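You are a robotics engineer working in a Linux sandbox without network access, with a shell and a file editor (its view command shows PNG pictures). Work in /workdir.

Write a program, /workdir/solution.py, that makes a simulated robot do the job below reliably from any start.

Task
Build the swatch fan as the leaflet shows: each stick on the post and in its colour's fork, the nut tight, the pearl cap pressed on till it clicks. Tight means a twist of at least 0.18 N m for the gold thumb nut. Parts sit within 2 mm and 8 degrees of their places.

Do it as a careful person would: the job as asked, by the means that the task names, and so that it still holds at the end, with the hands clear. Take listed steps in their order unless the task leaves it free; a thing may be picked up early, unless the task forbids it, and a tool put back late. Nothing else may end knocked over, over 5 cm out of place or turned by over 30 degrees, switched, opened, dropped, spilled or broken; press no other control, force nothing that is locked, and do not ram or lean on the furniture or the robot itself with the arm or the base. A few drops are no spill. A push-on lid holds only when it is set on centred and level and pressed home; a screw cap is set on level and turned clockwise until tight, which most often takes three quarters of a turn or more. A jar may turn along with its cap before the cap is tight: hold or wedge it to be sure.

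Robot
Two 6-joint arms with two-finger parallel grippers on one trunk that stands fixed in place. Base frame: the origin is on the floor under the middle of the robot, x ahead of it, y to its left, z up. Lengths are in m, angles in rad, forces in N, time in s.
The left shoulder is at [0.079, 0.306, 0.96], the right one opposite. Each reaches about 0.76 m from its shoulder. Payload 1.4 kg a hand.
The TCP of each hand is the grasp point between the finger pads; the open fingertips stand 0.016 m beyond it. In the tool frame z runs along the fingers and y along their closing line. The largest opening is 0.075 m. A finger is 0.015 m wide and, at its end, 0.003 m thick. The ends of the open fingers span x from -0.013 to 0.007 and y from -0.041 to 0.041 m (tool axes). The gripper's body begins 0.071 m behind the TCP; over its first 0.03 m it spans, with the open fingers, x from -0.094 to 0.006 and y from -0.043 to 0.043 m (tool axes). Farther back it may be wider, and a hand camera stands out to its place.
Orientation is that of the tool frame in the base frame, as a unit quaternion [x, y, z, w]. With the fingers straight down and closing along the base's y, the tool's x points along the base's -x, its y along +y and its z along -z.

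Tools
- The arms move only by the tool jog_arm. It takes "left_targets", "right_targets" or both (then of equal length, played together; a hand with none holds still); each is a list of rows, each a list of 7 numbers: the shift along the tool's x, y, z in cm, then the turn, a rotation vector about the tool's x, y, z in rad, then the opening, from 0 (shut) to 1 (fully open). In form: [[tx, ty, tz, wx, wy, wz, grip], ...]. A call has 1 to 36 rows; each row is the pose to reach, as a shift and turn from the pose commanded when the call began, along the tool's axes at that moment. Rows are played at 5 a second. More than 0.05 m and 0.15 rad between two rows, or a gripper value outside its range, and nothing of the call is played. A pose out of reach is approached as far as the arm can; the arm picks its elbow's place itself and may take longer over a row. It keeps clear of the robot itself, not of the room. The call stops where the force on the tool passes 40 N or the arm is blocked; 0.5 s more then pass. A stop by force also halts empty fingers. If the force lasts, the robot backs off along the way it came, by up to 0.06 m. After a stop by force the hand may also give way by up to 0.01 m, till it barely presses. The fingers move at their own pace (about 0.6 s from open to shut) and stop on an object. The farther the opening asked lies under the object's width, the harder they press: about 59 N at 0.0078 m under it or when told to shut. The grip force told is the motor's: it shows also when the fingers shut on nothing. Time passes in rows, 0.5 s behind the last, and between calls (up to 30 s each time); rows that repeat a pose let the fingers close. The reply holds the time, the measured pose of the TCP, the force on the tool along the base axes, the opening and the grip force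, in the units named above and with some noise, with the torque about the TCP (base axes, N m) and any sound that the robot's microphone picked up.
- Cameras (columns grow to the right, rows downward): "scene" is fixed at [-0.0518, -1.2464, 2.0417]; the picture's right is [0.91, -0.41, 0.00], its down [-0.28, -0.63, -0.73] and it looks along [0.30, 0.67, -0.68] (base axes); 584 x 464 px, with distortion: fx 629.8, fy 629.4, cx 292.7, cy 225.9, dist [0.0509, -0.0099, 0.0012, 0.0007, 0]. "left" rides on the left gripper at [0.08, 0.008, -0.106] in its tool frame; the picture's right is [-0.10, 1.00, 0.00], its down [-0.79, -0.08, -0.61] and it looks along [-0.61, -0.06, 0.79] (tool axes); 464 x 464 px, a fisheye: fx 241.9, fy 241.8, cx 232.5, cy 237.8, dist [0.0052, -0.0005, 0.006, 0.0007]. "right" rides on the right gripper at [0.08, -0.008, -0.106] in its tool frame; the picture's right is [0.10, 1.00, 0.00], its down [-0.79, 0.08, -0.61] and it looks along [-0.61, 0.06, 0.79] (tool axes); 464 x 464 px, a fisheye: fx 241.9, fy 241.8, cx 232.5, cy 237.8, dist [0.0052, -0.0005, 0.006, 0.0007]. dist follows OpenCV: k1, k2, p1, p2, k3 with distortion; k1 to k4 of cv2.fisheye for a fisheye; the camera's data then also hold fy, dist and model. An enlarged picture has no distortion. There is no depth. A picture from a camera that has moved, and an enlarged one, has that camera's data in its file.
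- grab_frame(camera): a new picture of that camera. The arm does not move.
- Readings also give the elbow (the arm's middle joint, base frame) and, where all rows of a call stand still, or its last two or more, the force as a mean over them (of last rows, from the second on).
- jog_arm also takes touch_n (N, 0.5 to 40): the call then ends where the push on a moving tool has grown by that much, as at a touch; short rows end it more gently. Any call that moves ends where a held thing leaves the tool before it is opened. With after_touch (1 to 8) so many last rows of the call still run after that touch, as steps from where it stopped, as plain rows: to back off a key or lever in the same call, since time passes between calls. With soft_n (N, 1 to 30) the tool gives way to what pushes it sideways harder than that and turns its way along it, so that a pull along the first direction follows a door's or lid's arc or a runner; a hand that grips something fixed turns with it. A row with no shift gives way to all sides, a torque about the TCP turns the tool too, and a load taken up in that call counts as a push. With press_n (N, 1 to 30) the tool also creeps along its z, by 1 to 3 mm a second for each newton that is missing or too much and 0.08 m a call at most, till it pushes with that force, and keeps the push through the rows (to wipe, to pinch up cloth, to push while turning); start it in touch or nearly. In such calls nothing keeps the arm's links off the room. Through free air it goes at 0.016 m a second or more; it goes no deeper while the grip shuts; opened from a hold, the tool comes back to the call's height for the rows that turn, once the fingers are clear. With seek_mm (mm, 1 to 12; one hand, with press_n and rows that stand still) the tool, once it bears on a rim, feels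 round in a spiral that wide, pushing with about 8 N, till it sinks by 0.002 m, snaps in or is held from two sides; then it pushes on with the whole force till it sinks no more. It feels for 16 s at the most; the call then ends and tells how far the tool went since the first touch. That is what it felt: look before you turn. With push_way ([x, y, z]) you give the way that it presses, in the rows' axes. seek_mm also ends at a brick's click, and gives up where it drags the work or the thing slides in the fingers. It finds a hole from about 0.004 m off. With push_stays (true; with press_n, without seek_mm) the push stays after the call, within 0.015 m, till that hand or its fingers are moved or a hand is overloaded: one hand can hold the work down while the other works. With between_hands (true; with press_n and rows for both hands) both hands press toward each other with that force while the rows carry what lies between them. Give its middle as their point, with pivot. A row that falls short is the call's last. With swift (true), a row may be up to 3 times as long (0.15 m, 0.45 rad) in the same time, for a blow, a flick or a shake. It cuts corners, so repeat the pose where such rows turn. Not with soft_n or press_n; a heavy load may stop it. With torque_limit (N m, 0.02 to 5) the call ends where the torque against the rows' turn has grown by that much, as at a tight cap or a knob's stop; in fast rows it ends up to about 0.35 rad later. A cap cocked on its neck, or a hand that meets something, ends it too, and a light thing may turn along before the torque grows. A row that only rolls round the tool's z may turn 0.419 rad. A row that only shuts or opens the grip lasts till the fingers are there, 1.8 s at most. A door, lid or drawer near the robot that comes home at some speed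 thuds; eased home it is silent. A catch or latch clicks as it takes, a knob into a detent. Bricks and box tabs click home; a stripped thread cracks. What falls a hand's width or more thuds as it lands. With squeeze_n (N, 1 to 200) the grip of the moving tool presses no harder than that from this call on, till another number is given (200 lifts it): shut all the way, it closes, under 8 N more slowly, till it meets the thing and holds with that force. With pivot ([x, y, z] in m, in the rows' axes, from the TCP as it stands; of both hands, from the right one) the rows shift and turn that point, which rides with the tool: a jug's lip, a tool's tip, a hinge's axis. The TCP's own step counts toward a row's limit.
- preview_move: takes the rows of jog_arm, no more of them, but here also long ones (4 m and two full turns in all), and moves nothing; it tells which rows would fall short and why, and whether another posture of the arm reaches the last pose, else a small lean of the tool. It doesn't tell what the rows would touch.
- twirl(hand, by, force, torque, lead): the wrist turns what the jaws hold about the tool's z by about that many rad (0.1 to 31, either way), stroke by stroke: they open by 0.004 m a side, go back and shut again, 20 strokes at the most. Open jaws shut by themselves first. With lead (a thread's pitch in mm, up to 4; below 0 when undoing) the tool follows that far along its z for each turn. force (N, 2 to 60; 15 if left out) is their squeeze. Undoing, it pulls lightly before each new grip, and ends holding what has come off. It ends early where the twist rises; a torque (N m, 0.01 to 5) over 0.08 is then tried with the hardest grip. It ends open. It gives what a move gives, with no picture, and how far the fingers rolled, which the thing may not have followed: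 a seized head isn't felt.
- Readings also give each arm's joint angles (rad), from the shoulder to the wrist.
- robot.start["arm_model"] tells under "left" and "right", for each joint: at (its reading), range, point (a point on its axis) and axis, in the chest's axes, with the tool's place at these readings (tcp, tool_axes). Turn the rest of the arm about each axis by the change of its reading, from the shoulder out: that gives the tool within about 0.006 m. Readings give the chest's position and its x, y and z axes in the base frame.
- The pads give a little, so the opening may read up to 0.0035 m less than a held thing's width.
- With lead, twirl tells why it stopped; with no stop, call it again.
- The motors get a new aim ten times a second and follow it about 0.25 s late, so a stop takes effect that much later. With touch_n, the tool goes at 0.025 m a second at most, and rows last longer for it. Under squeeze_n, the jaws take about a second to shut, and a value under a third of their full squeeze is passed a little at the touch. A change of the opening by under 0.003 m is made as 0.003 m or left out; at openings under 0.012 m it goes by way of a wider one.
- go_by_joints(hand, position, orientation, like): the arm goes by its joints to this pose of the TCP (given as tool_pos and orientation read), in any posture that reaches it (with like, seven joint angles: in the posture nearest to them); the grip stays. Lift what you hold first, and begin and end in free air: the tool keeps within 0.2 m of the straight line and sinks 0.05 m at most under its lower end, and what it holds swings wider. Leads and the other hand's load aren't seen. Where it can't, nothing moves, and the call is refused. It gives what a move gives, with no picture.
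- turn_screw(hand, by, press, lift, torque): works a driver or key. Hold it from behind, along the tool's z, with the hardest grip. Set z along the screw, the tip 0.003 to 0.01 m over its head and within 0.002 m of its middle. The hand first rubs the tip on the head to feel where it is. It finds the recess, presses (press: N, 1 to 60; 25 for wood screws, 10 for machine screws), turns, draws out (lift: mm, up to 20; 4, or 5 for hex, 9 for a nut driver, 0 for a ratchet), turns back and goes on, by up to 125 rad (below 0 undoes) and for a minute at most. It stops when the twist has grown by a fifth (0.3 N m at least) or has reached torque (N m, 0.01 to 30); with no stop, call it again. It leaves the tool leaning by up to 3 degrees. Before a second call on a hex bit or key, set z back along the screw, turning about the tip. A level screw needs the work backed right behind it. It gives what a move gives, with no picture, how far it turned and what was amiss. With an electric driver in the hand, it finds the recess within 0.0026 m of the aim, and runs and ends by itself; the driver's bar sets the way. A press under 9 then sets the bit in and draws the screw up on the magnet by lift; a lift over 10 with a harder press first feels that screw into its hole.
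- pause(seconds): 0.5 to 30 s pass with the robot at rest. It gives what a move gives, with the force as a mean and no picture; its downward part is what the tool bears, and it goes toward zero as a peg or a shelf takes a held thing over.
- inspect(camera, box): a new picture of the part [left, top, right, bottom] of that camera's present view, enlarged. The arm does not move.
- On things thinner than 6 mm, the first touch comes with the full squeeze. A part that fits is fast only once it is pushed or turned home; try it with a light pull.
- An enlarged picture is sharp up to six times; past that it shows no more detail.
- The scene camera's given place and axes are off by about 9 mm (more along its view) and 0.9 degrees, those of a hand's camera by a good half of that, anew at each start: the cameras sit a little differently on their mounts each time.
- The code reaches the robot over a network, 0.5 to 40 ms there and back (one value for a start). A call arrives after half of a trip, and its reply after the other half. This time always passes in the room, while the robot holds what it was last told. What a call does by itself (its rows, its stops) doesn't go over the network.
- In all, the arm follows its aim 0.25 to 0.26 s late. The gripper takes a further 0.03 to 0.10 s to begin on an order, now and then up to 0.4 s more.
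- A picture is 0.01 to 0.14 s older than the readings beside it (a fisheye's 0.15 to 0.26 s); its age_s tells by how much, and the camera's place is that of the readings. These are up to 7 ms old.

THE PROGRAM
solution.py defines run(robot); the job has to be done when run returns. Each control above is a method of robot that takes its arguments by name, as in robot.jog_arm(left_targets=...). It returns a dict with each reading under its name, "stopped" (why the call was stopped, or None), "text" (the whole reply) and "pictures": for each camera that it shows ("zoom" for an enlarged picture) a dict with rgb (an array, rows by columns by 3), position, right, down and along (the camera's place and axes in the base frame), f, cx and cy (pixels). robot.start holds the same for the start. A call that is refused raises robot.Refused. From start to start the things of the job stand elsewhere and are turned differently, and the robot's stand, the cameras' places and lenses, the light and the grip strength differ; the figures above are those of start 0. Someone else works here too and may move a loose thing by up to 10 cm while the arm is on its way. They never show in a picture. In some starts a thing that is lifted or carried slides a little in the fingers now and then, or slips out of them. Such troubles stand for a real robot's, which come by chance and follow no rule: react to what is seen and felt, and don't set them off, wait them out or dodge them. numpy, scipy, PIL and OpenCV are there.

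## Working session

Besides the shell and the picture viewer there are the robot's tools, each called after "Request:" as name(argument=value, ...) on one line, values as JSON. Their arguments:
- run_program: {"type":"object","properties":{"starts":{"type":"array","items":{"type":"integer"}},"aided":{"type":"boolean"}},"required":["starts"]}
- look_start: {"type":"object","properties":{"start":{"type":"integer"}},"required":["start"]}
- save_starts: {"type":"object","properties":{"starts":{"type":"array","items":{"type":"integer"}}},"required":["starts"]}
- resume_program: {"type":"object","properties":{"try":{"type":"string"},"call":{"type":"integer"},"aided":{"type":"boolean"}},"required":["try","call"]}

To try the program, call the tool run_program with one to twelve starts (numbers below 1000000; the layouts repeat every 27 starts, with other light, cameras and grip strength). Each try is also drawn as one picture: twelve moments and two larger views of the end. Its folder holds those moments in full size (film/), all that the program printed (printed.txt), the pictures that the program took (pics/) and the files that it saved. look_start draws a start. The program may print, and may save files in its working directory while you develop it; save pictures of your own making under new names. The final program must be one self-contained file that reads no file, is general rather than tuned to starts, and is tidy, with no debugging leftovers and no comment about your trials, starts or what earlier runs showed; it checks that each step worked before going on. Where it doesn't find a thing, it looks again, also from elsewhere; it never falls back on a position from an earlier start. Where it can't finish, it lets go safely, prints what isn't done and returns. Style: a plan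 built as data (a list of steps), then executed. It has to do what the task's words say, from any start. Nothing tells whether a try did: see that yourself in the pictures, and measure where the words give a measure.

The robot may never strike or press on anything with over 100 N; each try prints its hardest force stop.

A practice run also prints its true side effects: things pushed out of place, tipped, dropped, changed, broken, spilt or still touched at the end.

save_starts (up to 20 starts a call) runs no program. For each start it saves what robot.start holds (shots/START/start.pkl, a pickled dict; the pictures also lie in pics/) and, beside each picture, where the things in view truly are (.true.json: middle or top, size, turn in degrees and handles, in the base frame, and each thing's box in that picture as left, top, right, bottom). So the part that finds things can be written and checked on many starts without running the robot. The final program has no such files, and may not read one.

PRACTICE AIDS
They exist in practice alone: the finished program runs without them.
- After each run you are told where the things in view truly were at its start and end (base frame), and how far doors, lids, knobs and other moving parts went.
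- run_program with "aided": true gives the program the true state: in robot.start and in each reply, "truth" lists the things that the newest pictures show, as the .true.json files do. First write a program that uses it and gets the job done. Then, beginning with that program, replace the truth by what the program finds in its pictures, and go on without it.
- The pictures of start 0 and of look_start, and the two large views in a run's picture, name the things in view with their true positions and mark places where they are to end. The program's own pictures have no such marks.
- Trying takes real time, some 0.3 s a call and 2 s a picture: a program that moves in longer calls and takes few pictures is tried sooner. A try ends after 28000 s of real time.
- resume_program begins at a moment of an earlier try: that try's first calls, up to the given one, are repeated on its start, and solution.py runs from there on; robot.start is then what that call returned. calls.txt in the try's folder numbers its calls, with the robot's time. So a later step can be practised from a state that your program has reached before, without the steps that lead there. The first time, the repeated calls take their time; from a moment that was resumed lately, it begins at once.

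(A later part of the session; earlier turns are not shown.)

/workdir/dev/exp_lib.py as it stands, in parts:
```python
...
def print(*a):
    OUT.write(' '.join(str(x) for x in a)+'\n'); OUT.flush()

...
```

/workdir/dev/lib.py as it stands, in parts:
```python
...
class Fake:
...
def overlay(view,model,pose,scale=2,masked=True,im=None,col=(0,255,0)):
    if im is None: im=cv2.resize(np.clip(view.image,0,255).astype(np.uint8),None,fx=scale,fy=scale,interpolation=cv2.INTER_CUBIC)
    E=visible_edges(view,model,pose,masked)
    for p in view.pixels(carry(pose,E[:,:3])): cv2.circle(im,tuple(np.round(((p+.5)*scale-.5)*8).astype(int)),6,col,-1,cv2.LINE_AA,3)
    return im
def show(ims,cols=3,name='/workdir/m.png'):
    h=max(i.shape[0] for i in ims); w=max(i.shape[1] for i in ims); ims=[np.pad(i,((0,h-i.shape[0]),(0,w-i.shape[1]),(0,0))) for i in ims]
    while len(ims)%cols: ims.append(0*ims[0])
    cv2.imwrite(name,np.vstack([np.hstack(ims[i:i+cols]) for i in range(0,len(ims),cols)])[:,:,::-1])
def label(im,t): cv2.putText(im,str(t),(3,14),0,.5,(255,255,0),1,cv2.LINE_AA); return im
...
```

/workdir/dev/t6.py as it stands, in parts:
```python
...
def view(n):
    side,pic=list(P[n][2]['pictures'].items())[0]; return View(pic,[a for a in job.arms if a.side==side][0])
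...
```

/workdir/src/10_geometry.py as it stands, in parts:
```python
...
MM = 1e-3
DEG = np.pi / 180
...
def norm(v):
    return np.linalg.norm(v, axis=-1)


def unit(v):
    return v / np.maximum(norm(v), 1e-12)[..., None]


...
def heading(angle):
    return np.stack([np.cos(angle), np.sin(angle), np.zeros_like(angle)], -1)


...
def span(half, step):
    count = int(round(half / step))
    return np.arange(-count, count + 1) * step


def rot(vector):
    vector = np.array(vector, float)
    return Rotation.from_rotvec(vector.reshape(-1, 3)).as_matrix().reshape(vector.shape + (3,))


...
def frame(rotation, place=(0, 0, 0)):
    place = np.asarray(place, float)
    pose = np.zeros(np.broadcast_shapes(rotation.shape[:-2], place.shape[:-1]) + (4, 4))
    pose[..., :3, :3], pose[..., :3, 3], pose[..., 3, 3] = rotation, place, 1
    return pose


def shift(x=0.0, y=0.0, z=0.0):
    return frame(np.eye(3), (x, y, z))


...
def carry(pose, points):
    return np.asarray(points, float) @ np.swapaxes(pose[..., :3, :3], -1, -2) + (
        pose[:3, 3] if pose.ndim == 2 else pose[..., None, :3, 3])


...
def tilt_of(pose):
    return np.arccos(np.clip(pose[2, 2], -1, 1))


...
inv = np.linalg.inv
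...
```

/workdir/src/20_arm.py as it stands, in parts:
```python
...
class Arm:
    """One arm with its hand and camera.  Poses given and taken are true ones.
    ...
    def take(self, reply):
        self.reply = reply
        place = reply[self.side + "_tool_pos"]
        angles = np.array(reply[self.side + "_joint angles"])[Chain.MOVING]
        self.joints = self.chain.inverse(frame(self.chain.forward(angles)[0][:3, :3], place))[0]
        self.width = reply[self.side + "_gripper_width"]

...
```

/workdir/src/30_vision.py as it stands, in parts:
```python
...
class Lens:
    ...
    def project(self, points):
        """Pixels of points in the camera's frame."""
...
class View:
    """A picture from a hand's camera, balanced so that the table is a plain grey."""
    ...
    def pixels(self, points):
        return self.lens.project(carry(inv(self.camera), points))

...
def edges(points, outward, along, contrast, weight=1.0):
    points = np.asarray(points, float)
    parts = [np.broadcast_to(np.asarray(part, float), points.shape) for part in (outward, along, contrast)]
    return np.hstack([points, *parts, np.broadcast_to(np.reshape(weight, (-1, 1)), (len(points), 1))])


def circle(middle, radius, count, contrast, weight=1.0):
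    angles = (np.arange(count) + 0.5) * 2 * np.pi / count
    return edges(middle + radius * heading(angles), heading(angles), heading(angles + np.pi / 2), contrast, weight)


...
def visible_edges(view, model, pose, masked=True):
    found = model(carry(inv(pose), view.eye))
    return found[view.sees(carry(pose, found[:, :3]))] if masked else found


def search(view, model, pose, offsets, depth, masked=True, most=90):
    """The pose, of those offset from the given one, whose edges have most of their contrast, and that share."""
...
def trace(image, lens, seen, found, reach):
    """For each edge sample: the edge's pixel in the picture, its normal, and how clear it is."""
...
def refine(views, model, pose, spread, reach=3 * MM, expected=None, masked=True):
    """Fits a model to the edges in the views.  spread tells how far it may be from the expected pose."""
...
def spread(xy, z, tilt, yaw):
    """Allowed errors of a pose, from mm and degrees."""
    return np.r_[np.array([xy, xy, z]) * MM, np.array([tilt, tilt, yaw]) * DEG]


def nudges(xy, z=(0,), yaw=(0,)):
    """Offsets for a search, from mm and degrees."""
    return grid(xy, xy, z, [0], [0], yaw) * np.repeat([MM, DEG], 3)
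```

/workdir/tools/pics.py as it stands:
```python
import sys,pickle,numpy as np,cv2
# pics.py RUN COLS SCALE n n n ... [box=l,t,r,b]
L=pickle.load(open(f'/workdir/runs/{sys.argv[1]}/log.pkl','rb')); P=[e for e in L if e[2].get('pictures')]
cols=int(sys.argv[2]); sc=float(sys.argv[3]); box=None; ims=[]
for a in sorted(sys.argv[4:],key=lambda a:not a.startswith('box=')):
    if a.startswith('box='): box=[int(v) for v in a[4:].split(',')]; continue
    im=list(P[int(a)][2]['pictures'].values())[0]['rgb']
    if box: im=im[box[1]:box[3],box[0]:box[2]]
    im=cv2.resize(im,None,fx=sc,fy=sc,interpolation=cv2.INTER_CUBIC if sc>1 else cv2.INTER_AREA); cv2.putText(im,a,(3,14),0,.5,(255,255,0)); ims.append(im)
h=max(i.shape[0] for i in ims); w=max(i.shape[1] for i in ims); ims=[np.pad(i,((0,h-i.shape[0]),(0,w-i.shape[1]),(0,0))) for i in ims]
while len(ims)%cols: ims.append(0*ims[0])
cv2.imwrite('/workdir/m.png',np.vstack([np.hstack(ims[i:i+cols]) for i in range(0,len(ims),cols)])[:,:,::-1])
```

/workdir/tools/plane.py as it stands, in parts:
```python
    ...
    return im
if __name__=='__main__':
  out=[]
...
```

```bash
cd /workdir; python3 - <<'E'
import json,glob
for s in range(27):
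    T={}
    for f in glob.glob(f'shots/{s}/pics/*.true.json'):
        for t in json.load(open(f))['things']: T[t['name']]=t
    print(s,' | '.join(f"{n[:5]} {T[n]['centre']} t{T[n]['tilt']}" if n in T else n+' -' for n in ['swatch fan stand','hub cover','gold thumb nut','pearl cap']), '| orange',T.get('orange swatch stick',{}).get('centre'),T.get('orange swatch stick',{}).get('yaw'))
E
python3 tools/pics.py 014_start6 3 1 112 116 117
```

```text
0 swatc [0.516, -0.105, 0.778] t0 | hub c [0.543, -0.4, 0.752] t0 | gold  [0.445, -0.337, 0.754] t0 | pearl [0.457, -0.415, 0.757] t0 | orange [0.551, -0.352, 0.762] -88.0
1 swatc [0.538, -0.029, 0.778] t0 | hub c [0.62, -0.193, 0.744] t0 | gold  [0.48, -0.264, 0.754] t0 | pearl [0.438, -0.352, 0.757] t0 | orange [0.571, -0.312, 0.762] -111.0
2 swatc [0.472, 0.044, 0.778] t0 | hub c [0.447, -0.175, 0.752] t0 | gold  [0.433, -0.263, 0.754] t0 | pearl [0.447, -0.321, 0.757] t0 | orange [0.526, -0.241, 0.762] -77.0
3 swatc [0.523, 0.097, 0.778] t0 | hub c [0.669, -0.293, 0.744] t0 | gold  [0.46, -0.267, 0.754] t0 | pearl [0.519, -0.095, 0.748] t90 | orange [0.578, -0.228, 0.762] -108.0
4 swatc [0.477, 0.146, 0.778] t0 | hub c [0.565, -0.221, 0.752] t0 | gold  [0.473, -0.148, 0.754] t0 | pearl [0.407, -0.202, 0.749] t0 | orange [0.577, -0.193, 0.762] -107.0
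5 swatc [0.557, 0.024, 0.778] t0 | hub c [0.498, -0.161, 0.749] t19 | gold  [0.452, -0.23, 0.751] t52 | pearl [0.464, -0.3, 0.757] t0 | orange [0.573, -0.273, 0.762] -92.0
6 swatc [0.412, -0.019, 0.778] t0 | hub c [0.376, -0.204, 0.752] t0 | gold  [0.374, -0.264, 0.754] t0 | pearl [0.372, -0.324, 0.757] t0 | orange [0.469, -0.268, 0.762] -92.0
7 swatc [0.454, 0.045, 0.778] t0 | hub c [0.432, -0.14, 0.752] t0 | gold  [0.395, -0.186, 0.754] t0 | pearl [0.332, -0.246, 0.749] t0 | orange [0.49, -0.185, 0.762] -89.0
8 swatc [0.491, 0.092, 0.778] t0 | hub c [0.547, -0.304, 0.749] t20 | gold  [0.437, -0.197, 0.754] t0 | pearl [0.415, -0.161, 0.757] t0 | orange [0.532, -0.196, 0.762] -89.0
9 swatc [0.482, -0.008, 0.778] t0 | hub c [0.528, -0.388, 0.752] t0 | gold  [0.436, -0.311, 0.754] t0 | pearl [0.429, -0.381, 0.757] t0 | orange [0.552, -0.301, 0.762] -94.0
10 swatc [0.474, 0.132, 0.778] t0 | hub c [0.469, -0.134, 0.752] t0 | gold  [0.352, -0.126, 0.75] t35 | pearl [0.332, -0.194, 0.748] t132 | orange [0.478, -0.145, 0.762] -90.0
11 swatc [0.463, 0.03, 0.778] t0 | hub c [0.406, -0.347, 0.751] t26 | gold  [0.369, -0.25, 0.754] t0 | pearl [0.383, -0.294, 0.757] t0 | orange [0.46, -0.225, 0.762] -74.0
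12 swatc [0.449, 0.112, 0.778] t0 | hub c [0.415, -0.097, 0.752] t0 | gold  [0.361, -0.248, 0.751] t48 | pearl [0.362, -0.303, 0.749] t0 | orange [0.48, -0.177, 0.762] -87.0
13 swatc [0.465, 0.058, 0.778] t0 | hub c [0.395, -0.303, 0.749] t21 | gold  [0.371, -0.204, 0.754] t0 | pearl [0.383, -0.255, 0.757] t0 | orange [0.478, -0.195, 0.762] -90.0
14 swatc [0.533, 0.024, 0.778] t0 | hub c [0.516, -0.159, 0.752] t0 | gold  [0.418, -0.257, 0.754] t0 | pearl [0.625, -0.316, 0.748] t90 | orange [0.528, -0.245, 0.762] -90.0
15 swatc [0.479, 0.114, 0.778] t0 | hub c [0.564, -0.182, 0.752] t0 | gold  [0.433, -0.189, 0.754] t0 | pearl [0.434, -0.089, 0.749] t0 | orange [0.508, -0.251, 0.762] -118.0
16 swatc [0.46, 0.03, 0.778] t0 | hub c [0.393, -0.199, 0.749] t19 | gold  [0.385, -0.31, 0.754] t0 | pearl [0.385, -0.352, 0.757] t0 | orange [0.479, -0.297, 0.762] -82.0
17 swatc [0.466, 0.033, 0.778] t0 | hub c [0.408, -0.137, 0.744] t0 | gold  [0.403, -0.352, 0.746] t0 | pearl [0.467, -0.312, 0.757] t0 | orange [0.564, -0.256, 0.762] -92.0
18 swatc [0.464, -0.059, 0.778] t0 | hub c [0.358, -0.257, 0.744] t0 | gold  [0.427, -0.322, 0.754] t0 | pearl [0.404, -0.403, 0.757] t0 | orange [0.519, -0.345, 0.762] -104.0
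19 swatc [0.506, 0.077, 0.778] t0 | hub c [0.495, -0.168, 0.752] t0 | gold  [0.41, -0.238, 0.754] t0 | pearl [0.462, -0.093, 0.749] t0 | orange [0.506, -0.24, 0.762] -91.0
20 swatc [0.487, -0.065, 0.778] t0 | hub c [0.538, -0.241, 0.752] t0 | gold  [0.506, -0.318, 0.754] t0 | pearl [0.417, -0.333, 0.748] t90 | orange [0.582, -0.375, 0.762] -126.0
21 swatc [0.42, -0.083, 0.778] t0 | hub c [0.549, -0.429, 0.752] t0 | gold  [0.355, -0.341, 0.751] t47 | pearl [0.364, -0.428, 0.757] t0 | orange [0.478, -0.345, 0.762] -90.0
22 swatc [0.514, 0.111, 0.778] t0 | hub c [0.539, -0.086, 0.744] t0 | gold  [0.417, -0.251, 0.754] t0 | pearl [0.449, -0.088, 0.749] t0 | orange [0.514, -0.217, 0.762] -90.0
23 swatc [0.467, -0.007, 0.778] t0 | hub c [0.479, -0.163, 0.752] t0 | gold  [0.444, -0.249, 0.754] t0 | pearl [0.436, -0.309, 0.757] t0 | orange [0.539, -0.262, 0.762] -98.0
24 swatc [0.487, -0.056, 0.778] t0 | hub c [0.422, -0.318, 0.752] t0 | gold  [0.443, -0.398, 0.754] t0 | pearl [0.466, -0.43, 0.757] t0 | orange [0.532, -0.339, 0.762] -68.0
25 swatc [0.418, 0.028, 0.778] t0 | hub c [0.37, -0.241, 0.752] t0 | gold  [0.366, -0.329, 0.754] t0 | pearl [0.347, -0.187, 0.749] t0 | orange [0.478, -0.245, 0.762] -90.0
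26 swatc [0.493, 0.083, 0.778] t0 | hub c [0.446, -0.117, 0.752] t0 | gold  [0.433, -0.26, 0.754] t0 | pearl [0.409, -0.303, 0.749] t0 | orange [0.543, -0.203, 0.762] -89.0
```

View /workdir/runs/014_start6/film.png

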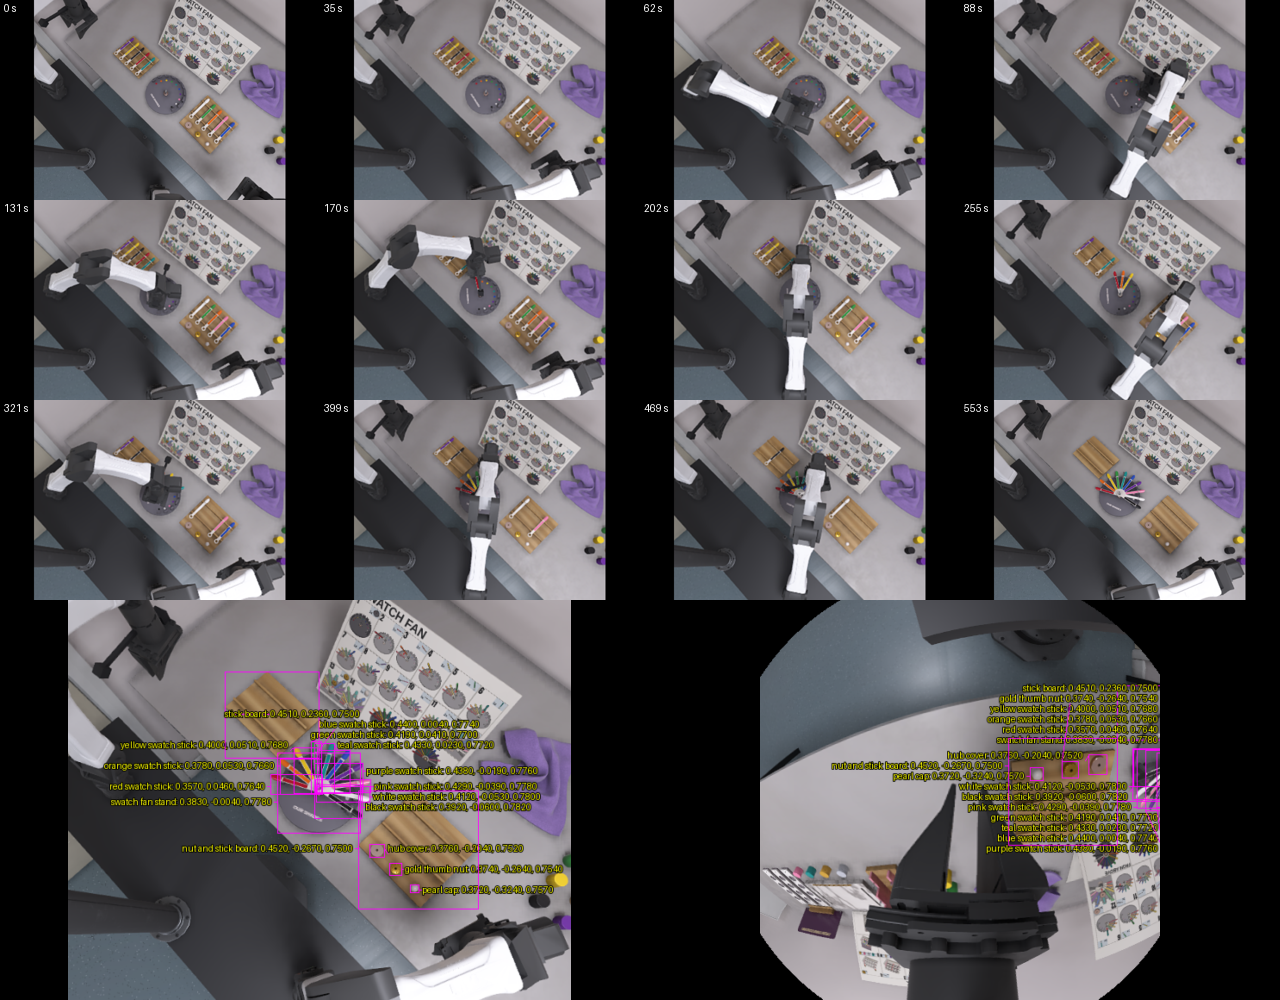

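```bash
cd /workdir; cat dev/t1.py | head -40; python3 - <<'E'
import pickle,cv2,numpy as np
ims=[]
for s in (3,5,10,19):
    L=pickle.load(open(f'/workdir/runs/008_start{s}/log.pkl','rb'))
    for e in L:
        if e[0]=='pic' and e[2] in ('h0','h1','n0','n1','c0','c1'):
            ims.append(cv2.resize(e[3]['rgb'],(260,260),interpolation=cv2.INTER_AREA)); 
    print(s,[(e[2],e[3]['rgb'].shape,round(e[3]['f'])) for e in L if e[0]=='pic' and e[2][0] in 'hnc'])
while len(ims)%6: ims.append(0*ims[0])
cv2.imwrite('m.png',np.vstack([np.hstack(ims[i:i+6]) for i in range(0,len(ims),6)])[:,:,::-1])
E
```

```text
from lib import *
ims=[]
for s in (3,5,10,19):
    st=pickle.load(open(f'/workdir/shots/{s}/start.pkl','rb')); arms={h:Arm(Fake(st),h) for h in('left','right')}
    L=pickle.load(open(f'/workdir/runs/008_start{s}/log.pkl','rb')); pics={e[2]:e for e in L if e[0]=='pic'}
    for nm in('sL','sR'):
        e=pics[nm]; A=arms[e[1]]; A.take(e[4]); v=View(e[3],A); v.balance(); tr={t['name']:t for t in e[5]}
        fm=finger_model(v.width); P,sc=search(v,fm,v.tool,grid(span(12,1.5),span(12,1.5),span(12,1.5),[0],[0],[0])*MM,1.2*MM,False)
        f=refine([v],fm,P,spread(5,5,.5,.5),2*MM,v.tool,False); A.mount=inv(inv(v.tool)@f.pose)@A.mount
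        t=time.time(); f=find_stand(v,0,(15,3)); print(s,nm,f and ('%.2f %d'%(f.support,f.count)),'%.1fs'%(time.time()-t))
        for k in range(10):
            T_=tr.get(NAMES[k]+' swatch stick'); o=[]
            for P,sc in stick_guesses(v,k):
                if sc<.1: continue
                f=fit_stick(v,k,P,10,(12,3)); d=-1 if not T_ else int(1e3*norm(carry(f.pose,[.057,0,0])[:2]-T_['centre'][:2]))
                if f.support>.45 or 0<=d<15: o.append('%.2f s%.2f n%d d%d'%(sc,f.support,f.count,d))
            if o or (nm=='sL')==(k in(0,2,4,6,9)): print('    ',NAMES[k],' | '.join(o))
        print('%.1fs'%(time.time()-t))
3 [('h0', (464, 464, 3), 935), ('hf', (464, 464, 3), 242), ('h1', (464, 464, 3), 894), ('n0', (464, 464, 3), 1042), ('nf', (464, 464, 3), 242), ('n1', (464, 464, 3), 992), ('c0', (464, 464, 3), 996), ('cf', (464, 464, 3), 242), ('c1', (464, 464, 3), 994)]
5 [('h0', (464, 464, 3), 1036), ('hf', (464, 464, 3), 242), ('h1', (464, 464, 3), 994), ('n0', (464, 464, 3), 1034), ('nf', (464, 464, 3), 242), ('n1', (464, 464, 3), 996), ('c0', (464, 464, 3), 1037), ('cf', (464, 464, 3), 242), ('c1', (464, 464, 3), 996)]
10 [('h0', (464, 464, 3), 1037), ('hf', (464, 464, 3), 242), ('h1', (464, 464, 3), 989), ('n0', (464, 464, 3), 1047), ('nf', (464, 464, 3), 242), ('n1', (464, 464, 3), 989), ('c0', (464, 464, 3), 1032), ('cf', (464, 464, 3), 242), ('c1', (464, 464, 3), 987)]
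19 [('h0', (464, 464, 3), 1033), ('hf', (464, 464, 3), 242), ('h1', (464, 464, 3), 988), ('n0', (464, 464, 3), 1041), ('nf', (464, 464, 3), 242), ('n1', (464, 464, 3), 984), ('c0', (464, 464, 3), 1030), ('cf', (464, 464, 3), 242), ('c1', (464, 464, 3), 990)]
```

View /workdir/m.png

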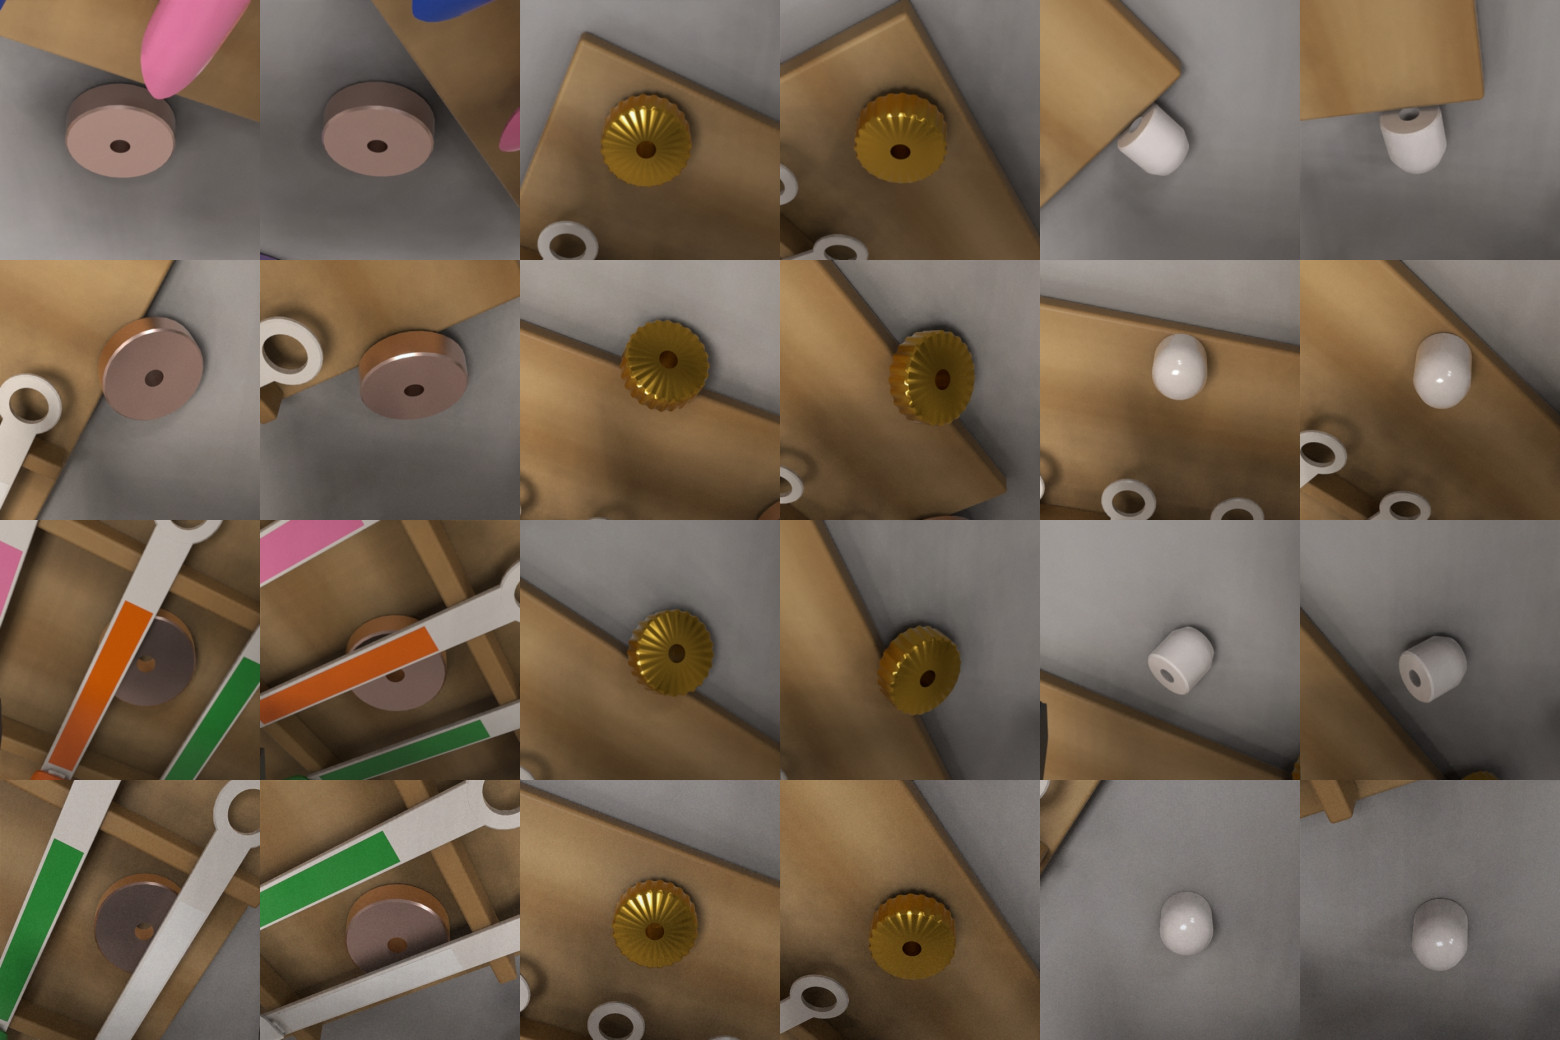

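```bash
cd /workdir; python3 - <<'E'
import pickle,cv2,numpy as np
ims=[]
for s,n in ((3,'h0'),(5,'h1'),(3,'n1'),(5,'n1'),(10,'n1'),(19,'n0'),(3,'c0'),(3,'c1'),(5,'c1'),(10,'c0'),(10,'c1'),(19,'c1')):
    L=pickle.load(open(f'/workdir/runs/008_start{s}/log.pkl','rb'))
    e=[e for e in L if e[0]=='pic' and e[2]==n][0]; im=e[3]['rgb']
    c={(3,'h0'):(215,232),(5,'h1'):(272,205),(3,'n1'):(215,245),(5,'n1'):(270,210),(10,'n1'):(250,265),(19,'n0'):(240,255),(3,'c0'):(205,250),(3,'c1'):(205,245),(5,'c1'):(255,195),(10,'c0'):(252,250),(10,'c1'):(238,265),(19,'c1'):(250,275)}[s,n]
    h=110 if n[0]=='h' else 95 if n[0]=='n' else 80
    ims.append(cv2.resize(im[c[1]-h:c[1]+h,c[0]-h:c[0]+h],(390,390),interpolation=cv2.INTER_CUBIC)[::-1,::-1])
cv2.imwrite('m.png',np.vstack([np.hstack(ims[i:i+4]) for i in range(0,len(ims),4)])[:,:,::-1])
E
```

```text
(no output)
```

View /workdir/m.png

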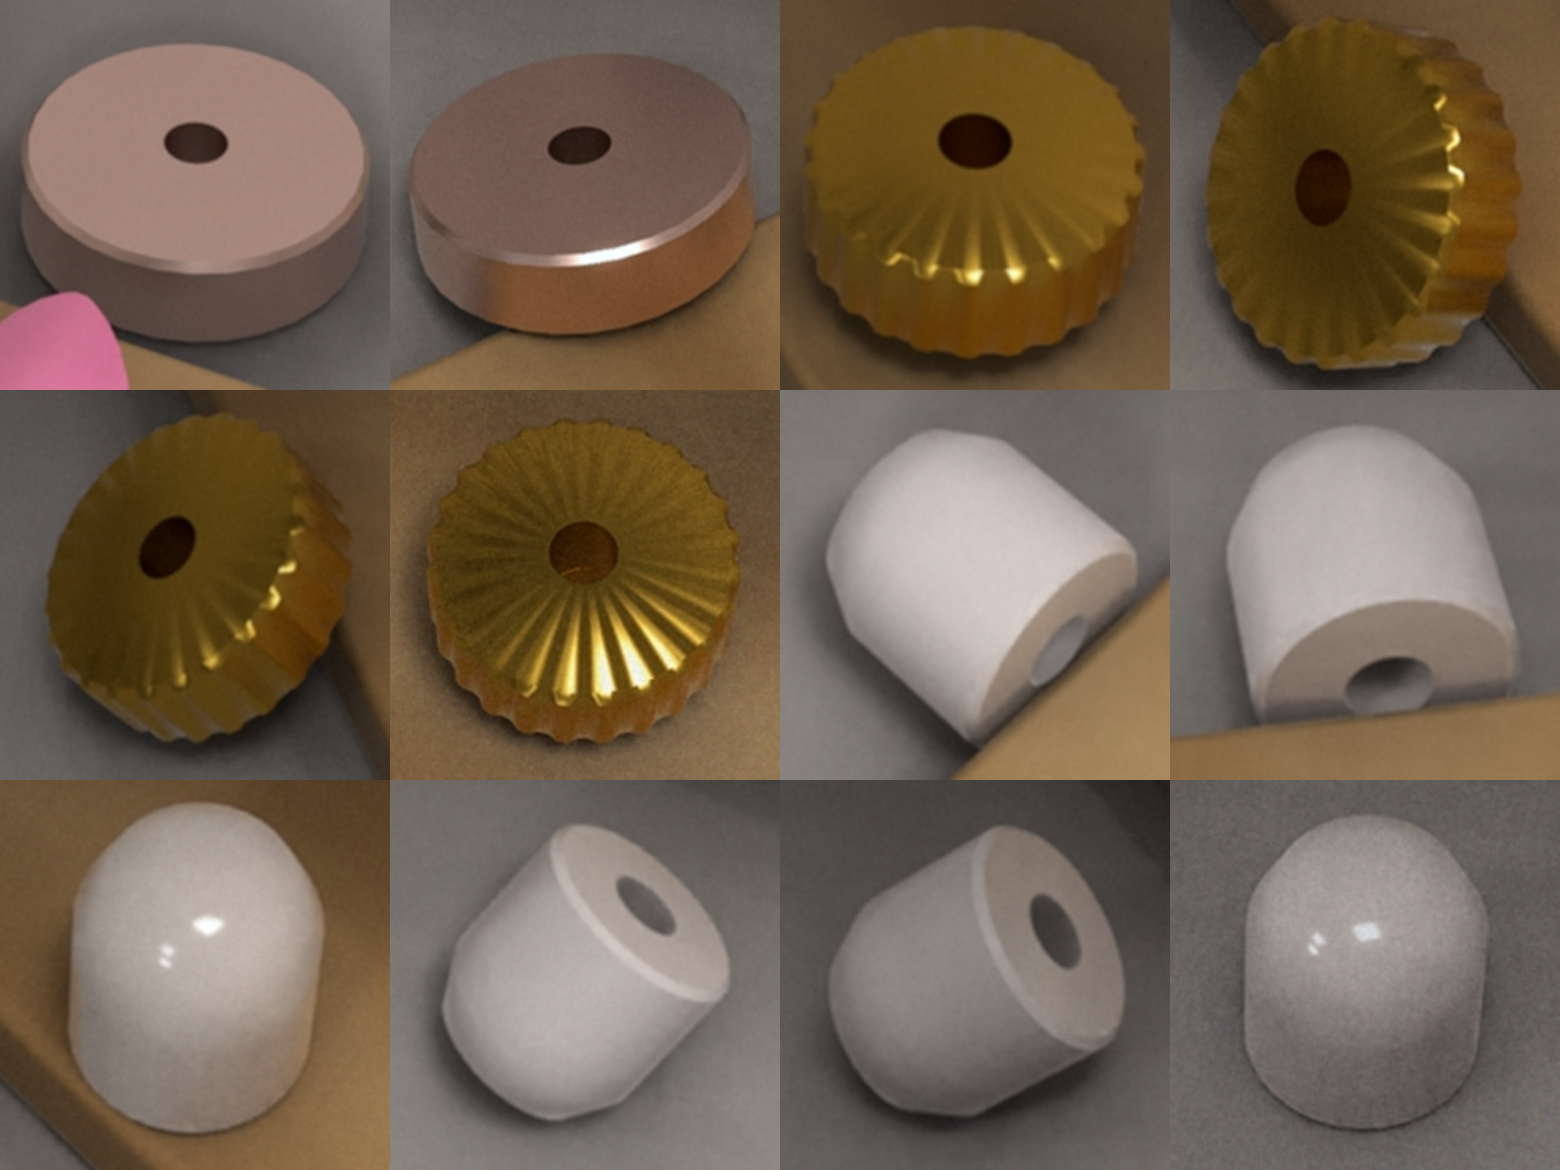

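```bash
cd /workdir; cat > src/50_parts.py <<'E'


# ---------------------------------------------------------------- cover, nut and cap

class Part:
    """A turned part.  Its frame is in its middle, with z along its axis; the figures are given in mm."""

    def __init__(self, name, profile, faces, bore):
        self.name = name
        self.radius, self.height = np.max(profile, 0) * MM
        middle = np.array([0, self.height / 2])
        self.profile, self.faces, self.bore = np.array(profile) * MM - middle, np.array(faces) * MM - middle, bore * MM
        self.hull = np.vstack([circle((0, 0, z), radius, 60, 0)[:, :3] for radius, z in self.profile])

    def model(self, eye):
        """The outline, and the rim and hole of the flat face that is in view."""
        sight = unit(eye)
        across = unit(np.cross(sight, (0.01, 0.002, 1)))
        flat = self.hull @ np.array([across, np.cross(sight, across)]).T / (1 - self.hull @ sight / norm(eye))[:, None]
        loop = cv2.convexHull((flat / MM).astype(np.float32), returnPoints=False)[:, 0]
        loop = np.r_[loop, loop[0]]
        walked = np.r_[0, np.cumsum(norm(np.diff(flat[loop], axis=0)))]
        points = np.stack([np.interp(np.linspace(0, walked[-1], 48, endpoint=False), walked, values)
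                           for values in self.hull[loop].T], -1)
        along = unit(np.roll(points, -1, 0) - np.roll(points, 1, 0))
        parts = [edges(points, unit(np.cross(along, sight)), along, 0)]
        for radius, z in self.faces:
            if np.sign(z) * unit(eye - (0, 0, z))[2] > 0.2:
                rim = circle((0, 0, z), radius, 40, 0, 0.7)
                parts += [rim[rim[:, 3:6] @ sight > 0.2], circle((0, 0, z), self.bore, 14, 0, 1.5)]
        return np.vstack(parts)


COVER = Part("hub cover", [(16, 0), (16, 7.3), (15.3, 8)], [(15.7, 8), (16, 0)], 2.9)
NUT = Part("thumb nut", [(8, 0), (12.7, 4), (12.7, 12.4), (12, 13)], [(12.2, 13), (8, 0)], 2.7)
CAP = Part("pearl cap", [(7.9, 0), (8.5, 0.6), (8.5, 11.5), (4.8, 16.5), (0, 18)], [(7.9, 0)], 2.9)


def pointing(axis, place):
    """A pose with its z along the axis."""
    lean = np.arccos(np.clip(axis[2], -1, 1))
    return frame(rot(lean * heading(np.arctan2(axis[1], axis[0]) + np.pi / 2)), place)


AXES = [rot(tilt * DEG * heading(angle))[:, 2] for tilt in range(0, 181, 18)
        for angle in np.linspace(0, 2 * np.pi, max(1, int(19 * np.sin(tilt * DEG))), endpoint=False)]


def merit(views, part, fit):
    """How much speaks for a fit: the edges that are there less those that are not."""
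    weight = sum(visible_edges(view, part.model, fit.pose)[:, 12].sum() for view in views)
    return (fit.support - 0.5) * weight / len(views)


def find_part(view, part, place, reach):
    """The part within so many mm of a place, however it lies."""
    tries = []
    for axis in AXES:
        if part is not COVER or axis[2] > 0:
            pose = pointing(axis, place)
            offsets = nudges(span(reach, 1))
            offsets[:, :3] = offsets[:, :3] @ pose[:3, :3]
            pose, score = search(view, part.model, pose, offsets, 0.9 * MM)
            tries.append(((score - 0.35) * visible_edges(view, part.model, pose)[:, 12].sum(), pose))
    tries.sort(key=lambda pair: -pair[0])
    fits = [refine([view], part.model, pose, spread(8, 8, 15, 1), 1.5 * MM) for _, pose in tries[:6]]
    return max(fits, key=partial(merit, [view], part))
E
cat > dev/p1.py <<'E'
from lib import *
def data():
    out=[]
    for s in (3,5,10,19):
        st=pickle.load(open(f'/workdir/shots/{s}/start.pkl','rb'))
        L=pickle.load(open(f'/workdir/runs/008_start{s}/log.pkl','rb')); pics={e[2]:e for e in L if e[0]=='pic'}
        for nm,part,name in (('h0',COVER,'hub cover'),('h1',COVER,'hub cover'),('n0',NUT,'gold thumb nut'),('n1',NUT,'gold thumb nut'),('c0',CAP,'pearl cap'),('c1',CAP,'pearl cap')):
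            if part is COVER and s in(10,19): continue
            e=pics[nm]; A=Arm(Fake(st),e[1]); A.take(e[4]); v=View(e[3],A); tr={t['name']:t for t in e[5]}
            A.gain=np.full(3,1.2)
            out.append((s,nm,v,part,tr[name]))
    return out
if __name__=='__main__':
    ims=[]; res=[]
    for s,nm,v,part,tr in data():
        t=time.time(); c=np.array(tr['centre'])
        P,_=search(v,lambda eye:part.model(eye)[:48],shift(*c),nudges(span(26,1)),1.2*MM)
        f=find_part(v,part,P[:3,3],3)
        print(s,nm,'sup %.2f n%d merit %.1f tilt %.0f true %d'%(f.support,f.count,merit([v],part,f),tilt_of(f.pose)/DEG,tr['tilt']),(f.pose[:3,3]-c)*1e3,'%.1fs'%(time.time()-t))
        im=overlay(v,part.model,f.pose,1.5); p=(v.pixels(f.pose[:3,3])*1.5).astype(int).clip(160,536); ims.append(label(im[p[1]-160:p[1]+160,p[0]-160:p[0]+160].copy(),f'{s} {nm}')); res.append(f.pose)
    show(ims,5); pickle.dump(res,open('p1.pkl','wb'))
E
cd dev; python3 p1.py
```

```text
3 h0 sup 0.90 n71 merit 32.8 tilt 2 true 0 [-1.118 -3.199 -2.159] 0.7s
3 h1 sup 0.98 n77 merit 38.8 tilt 2 true 0 [ 1.052 -2.614 -2.91 ] 0.7s
3 n0 sup 0.89 n67 merit 30.7 tilt 2 true 0 [-3.808 -2.157  8.359] 1.0s
3 n1 sup 0.86 n65 merit 28.8 tilt 1 true 0 [-0.768 -4.459  1.858] 0.8s
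3 c0 sup 0.84 n67 merit 28.1 tilt 90 true 90 [-0.138 -4.992  6.002] 0.8s
3 c1 sup 0.75 n57 merit 20.1 tilt 86 true 90 [ 2.326 -4.584  4.414] 0.8s
5 h0 sup 0.98 n76 merit 38.1 tilt 17 true 19 [-8.856  3.699 -6.145] 0.5s
5 h1 sup 0.97 n75 merit 37.7 tilt 17 true 19 [-7.725  1.595 -6.724] 0.5s
5 n0 sup 0.85 n63 merit 27.6 tilt 50 true 52 [-9.714  1.78  -2.077] 0.8s
5 n1 sup 0.87 n65 merit 29.3 tilt 49 true 52 [-6.761  0.855 -4.934] 0.8s
5 c0 sup 0.75 n60 merit 19.0 tilt 176 true 0 [-8.727  2.259 -7.828] 0.8s
5 c1 sup 0.67 n50 merit 13.4 tilt 117 true 0 [-7.237 -1.102 -3.167] 0.8s
10 n0 sup 0.87 n65 merit 29.0 tilt 35 true 35 [-2.427  4.723 -3.547] 0.8s
10 n1 sup 0.83 n63 merit 26.3 tilt 35 true 35 [ 0.964  8.09  -5.155] 0.8s
10 c0 sup 0.88 n69 merit 31.0 tilt 131 true 132 [ 0.305  4.614 -6.408] 0.8s
10 c1 sup 0.89 n70 merit 31.7 tilt 132 true 132 [ 1.442  6.904 -5.625] 0.8s
19 n0 sup 0.97 n74 merit 37.4 tilt 3 true 0 [ 1.7    1.375 -1.947] 0.8s
19 n1 sup 0.91 n69 merit 32.6 tilt 3 true 0 [ 3.535  4.498 -0.74 ] 0.8s
19 c0 sup 0.85 n58 merit 25.6 tilt 140 true 0 [-0.788  4.789  1.569] 0.8s
19 c1 sup 0.72 n54 merit 17.2 tilt 111 true 0 [1.024 6.886 0.847] 0.9s
```

View /workdir/m.png

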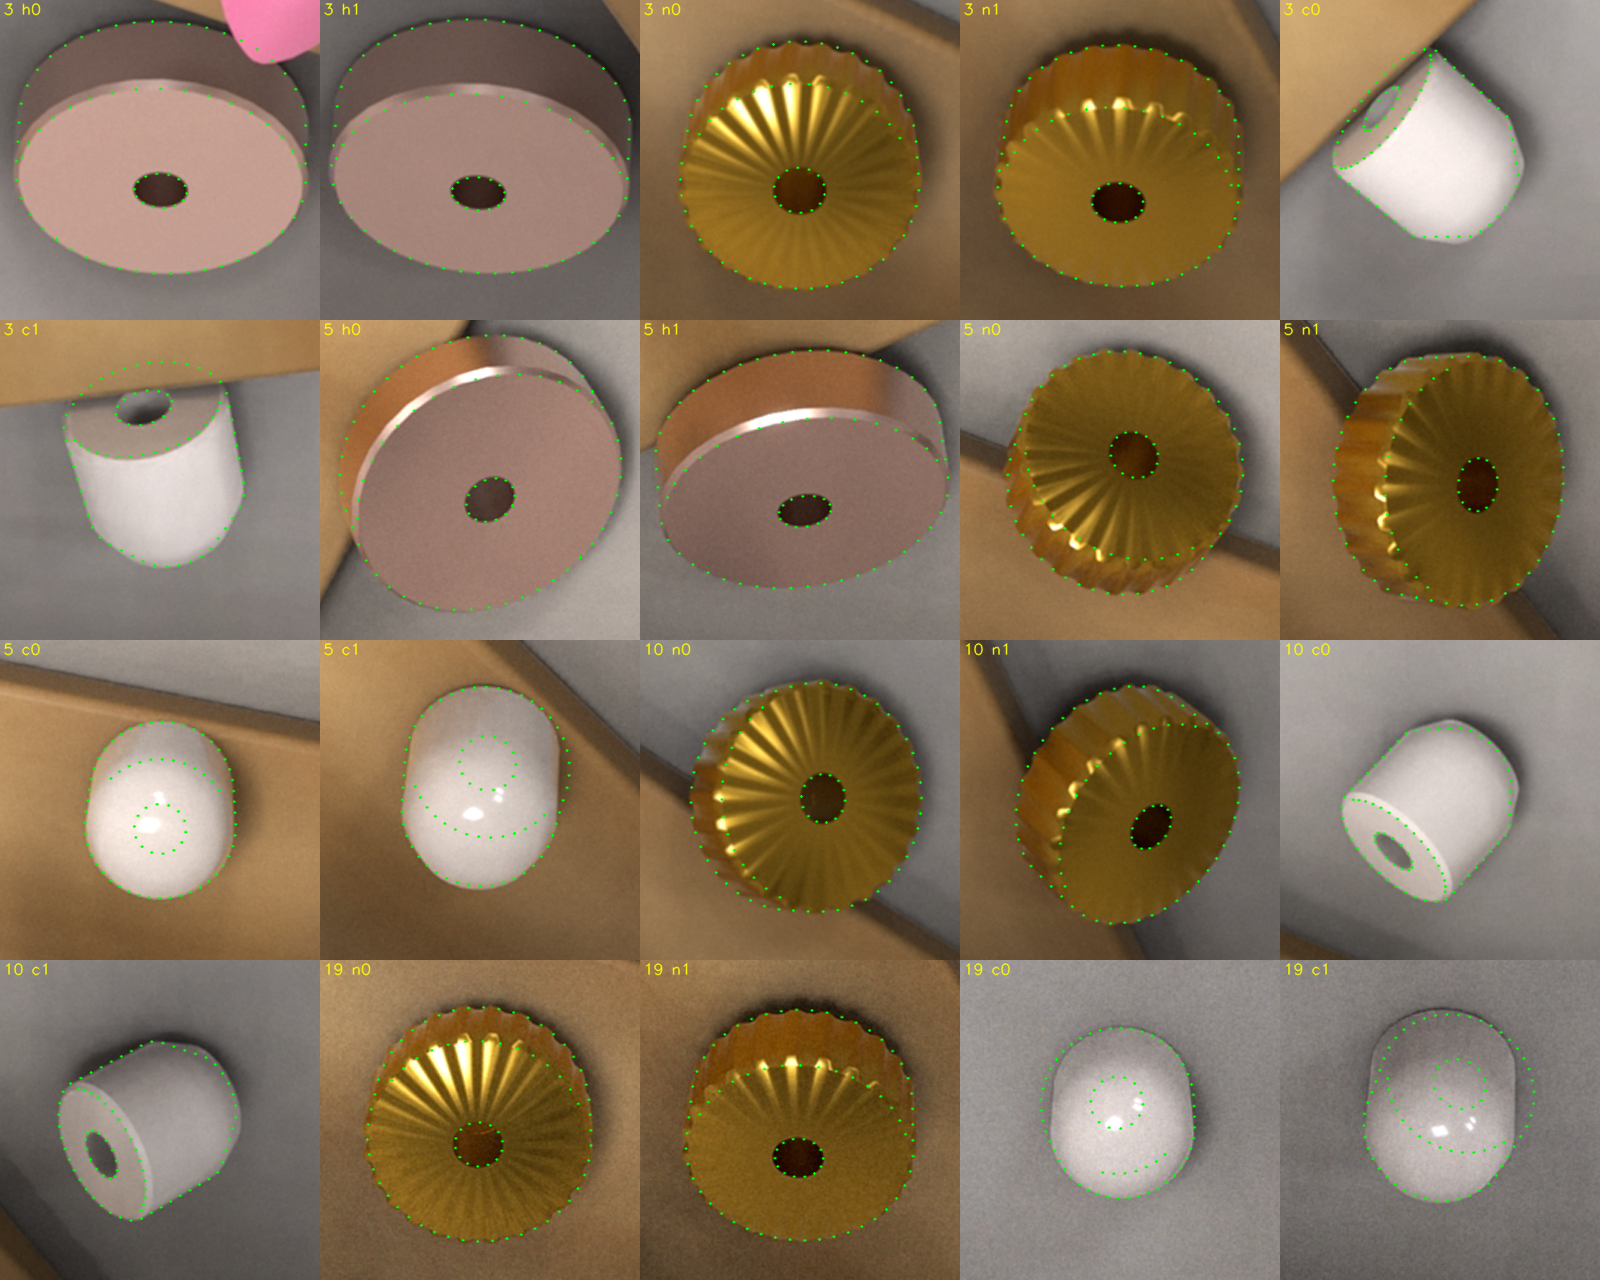

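```bash
cd /workdir; python3 - <<'E'
from tools.ed import sub
sub('50_parts.py',[(('def merit(',None),'''def merit(view, part, pose, offsets=np.zeros((1, 6)), depth=0.35 * MM):
    """What speaks for the best of these poses, the edges that are there less those that are not, and that pose."""
    pose, share = search(view, part.model, pose, offsets, depth)
    return (share - 0.35) * visible_edges(view, part.model, pose)[:, 12].sum(), pose


def find_part(view, part, place, reach):
    """The part within so many mm of a place, however it lies."""
    tries = []
    for axis in AXES:
        if part is not COVER or axis[2] > 0:
            pose = pointing(axis, place)
            offsets = nudges(span(reach, 1))
            offsets[:, :3] = offsets[:, :3] @ pose[:3, :3]
            tries.append(merit(view, part, pose, offsets, 0.8 * MM))
    poses = [pose for _, pose in sorted(tries, key=lambda pair: -pair[0])]
    facing = [pose for pose in poses if pose[:3, 2] @ (view.eye - place) > 0]
    turned_away = [pose for pose in poses if pose[:3, 2] @ (view.eye - place) <= 0]
    fits = [refine([view], part.model, pose, spread(8, 8, 15, 1), 1.5 * MM) for pose in facing[:4] + turned_away[:4]]
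    return max(fits, key=lambda fit: merit(view, part, fit.pose)[0])
''')])
E
sed -i 's/merit(\[v\],part,f)/merit(v,part,f.pose)[0]/' dev/p1.py; cd dev; python3 p1.py
cat > p2.py <<'E'
from p1 import *
from scipy.optimize import minimize
D=data(); poses=pickle.load(open('p1.pkl','rb'))
def cost(part,idx):
    c=0
    for i in idx:
        v=D[i][2]; f=refine([v],part.model,poses[i],spread(8,8,15,1),.8*MM); poses[i]=f.pose if keep else poses[i]
        E=visible_edges(v,part.model,f.pose); seen=inv(v.camera)@f.pose
        t,n,cl=trace(v.image,v.lens,seen,E,3); off=((v.lens.project(carry(seen,E[:,:3]))-t)*n).sum(1)
        c+=(np.log1p((off/.6)**2)*cl).sum()/cl.sum()
    return c/len(idx)
keep=False
for name,mk,x0 in (('cap',lambda x:Part('c',[(x[0],0),(8.5,8.5-x[0]),(8.5,x[1]),(x[2],x[3]),(x[6],18)],[(x[4],0)],x[5]),[7.9,11.5,5.5,16.3,7.9,2.9,1]),
   ('cover',lambda x:Part('c',[(16,0),(16,8-x[0]),(16-x[0],8)],[(x[1],8),(16,0)],x[2]),[.7,15.5,2.9]),
   ('nut',lambda x:Part('c',[(8,0),(12.7,x[0]),(12.7,13-x[1]),(12.7-x[1],13)],[(x[2],13),(8,0)],x[3]),[4,.6,12.2,2.7])):
    idx=[i for i,d in enumerate(D) if d[3] is {'cap':CAP,'cover':COVER,'nut':NUT}[name] and abs(tilt_of(poses[i])/DEG-d[4]['tilt'])<15]
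    x=np.array(x0,float); best=cost(mk(x),idx); print(name,len(idx),best)
    for st in (.4,.2,.1):
        for rep in range(2):
            for j in range(len(x)):
                for sg in(-1,1):
                    y=x.copy(); y[j]+=sg*st; c=cost(mk(y),idx)
                    if c<best: best,x=c,y; break
        print('  ',x,best)
E
python3 p2.py
```

```text
3 h0 sup 0.90 n71 merit 48.3 tilt 2 true 0 [-1.118 -3.199 -2.159] 0.9s
3 h1 sup 0.98 n77 merit 47.6 tilt 2 true 0 [ 1.052 -2.614 -2.91 ] 0.9s
3 n0 sup 0.86 n65 merit 45.0 tilt 2 true 0 [-3.569 -2.201  7.923] 1.3s
3 n1 sup 0.84 n63 merit 41.1 tilt 1 true 0 [-0.787 -4.487  1.893] 1.3s
3 c0 sup 0.84 n67 merit 47.0 tilt 90 true 90 [-0.138 -4.992  6.002] 1.3s
3 c1 sup 0.75 n57 merit 39.9 tilt 86 true 90 [ 2.332 -4.558  4.389] 1.3s
5 h0 sup 0.98 n76 merit 42.2 tilt 17 true 19 [-8.856  3.699 -6.145] 0.9s
5 h1 sup 0.97 n75 merit 46.5 tilt 17 true 19 [-7.725  1.595 -6.724] 0.8s
5 n0 sup 0.83 n62 merit 43.6 tilt 50 true 52 [-10.185   1.32   -0.887] 1.3s
5 n1 sup 0.87 n65 merit 45.8 tilt 49 true 52 [-6.761  0.855 -4.934] 1.3s
5 c0 sup 0.75 n60 merit 33.6 tilt 176 true 0 [-8.727  2.259 -7.828] 1.3s
5 c1 sup 0.85 n41 merit 31.2 tilt 8 true 0 [-5.068  0.601 -5.735] 1.3s
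10 n0 sup 0.87 n65 merit 44.4 tilt 35 true 35 [-2.427  4.723 -3.547] 1.3s
10 n1 sup 0.83 n63 merit 44.0 tilt 35 true 35 [ 0.964  8.09  -5.155] 1.3s
10 c0 sup 0.87 n69 merit 48.8 tilt 131 true 132 [ 0.503  4.696 -6.819] 1.3s
10 c1 sup 0.89 n70 merit 45.8 tilt 132 true 132 [ 1.442  6.904 -5.625] 1.3s
19 n0 sup 0.97 n74 merit 44.2 tilt 3 true 0 [ 1.637  1.371 -1.863] 1.3s
19 n1 sup 0.91 n69 merit 42.6 tilt 3 true 0 [ 3.535  4.498 -0.74 ] 1.2s
19 c0 sup 1.00 n48 merit 30.9 tilt 1 true 0 [ 1.059  6.189 -2.593] 1.4s
19 c1 sup 0.81 n39 merit 28.6 tilt 7 true 0 [ 1.79   8.302 -0.552] 1.4s
cap 7 0.605218577539738
   [ 8.3 11.9  6.3 16.3  7.9  2.9  1. ] 0.3020039715410329
   [ 7.9 12.1  6.3 16.3  7.7  2.9  1. ] 0.2221154123392019
   [ 7.9 12.   6.4 16.1  7.7  2.8  1. ] 0.16137191616329744
cover 4 0.6310694696103263
   [ 0.3 15.5  2.9] 0.6110046653672697
   [ 0.3 15.7  2.9] 0.49449382959926275
   [ 0.3 15.7  3. ] 0.4345144895275883
nut 8 0.9756170811096575
   [ 4.8  0.6 12.2  2.7] 0.886697565512072
   [ 5.   0.8 12.   2.7] 0.8190590620143114
   [ 4.9  0.8 12.   2.7] 0.8080799167675047
```

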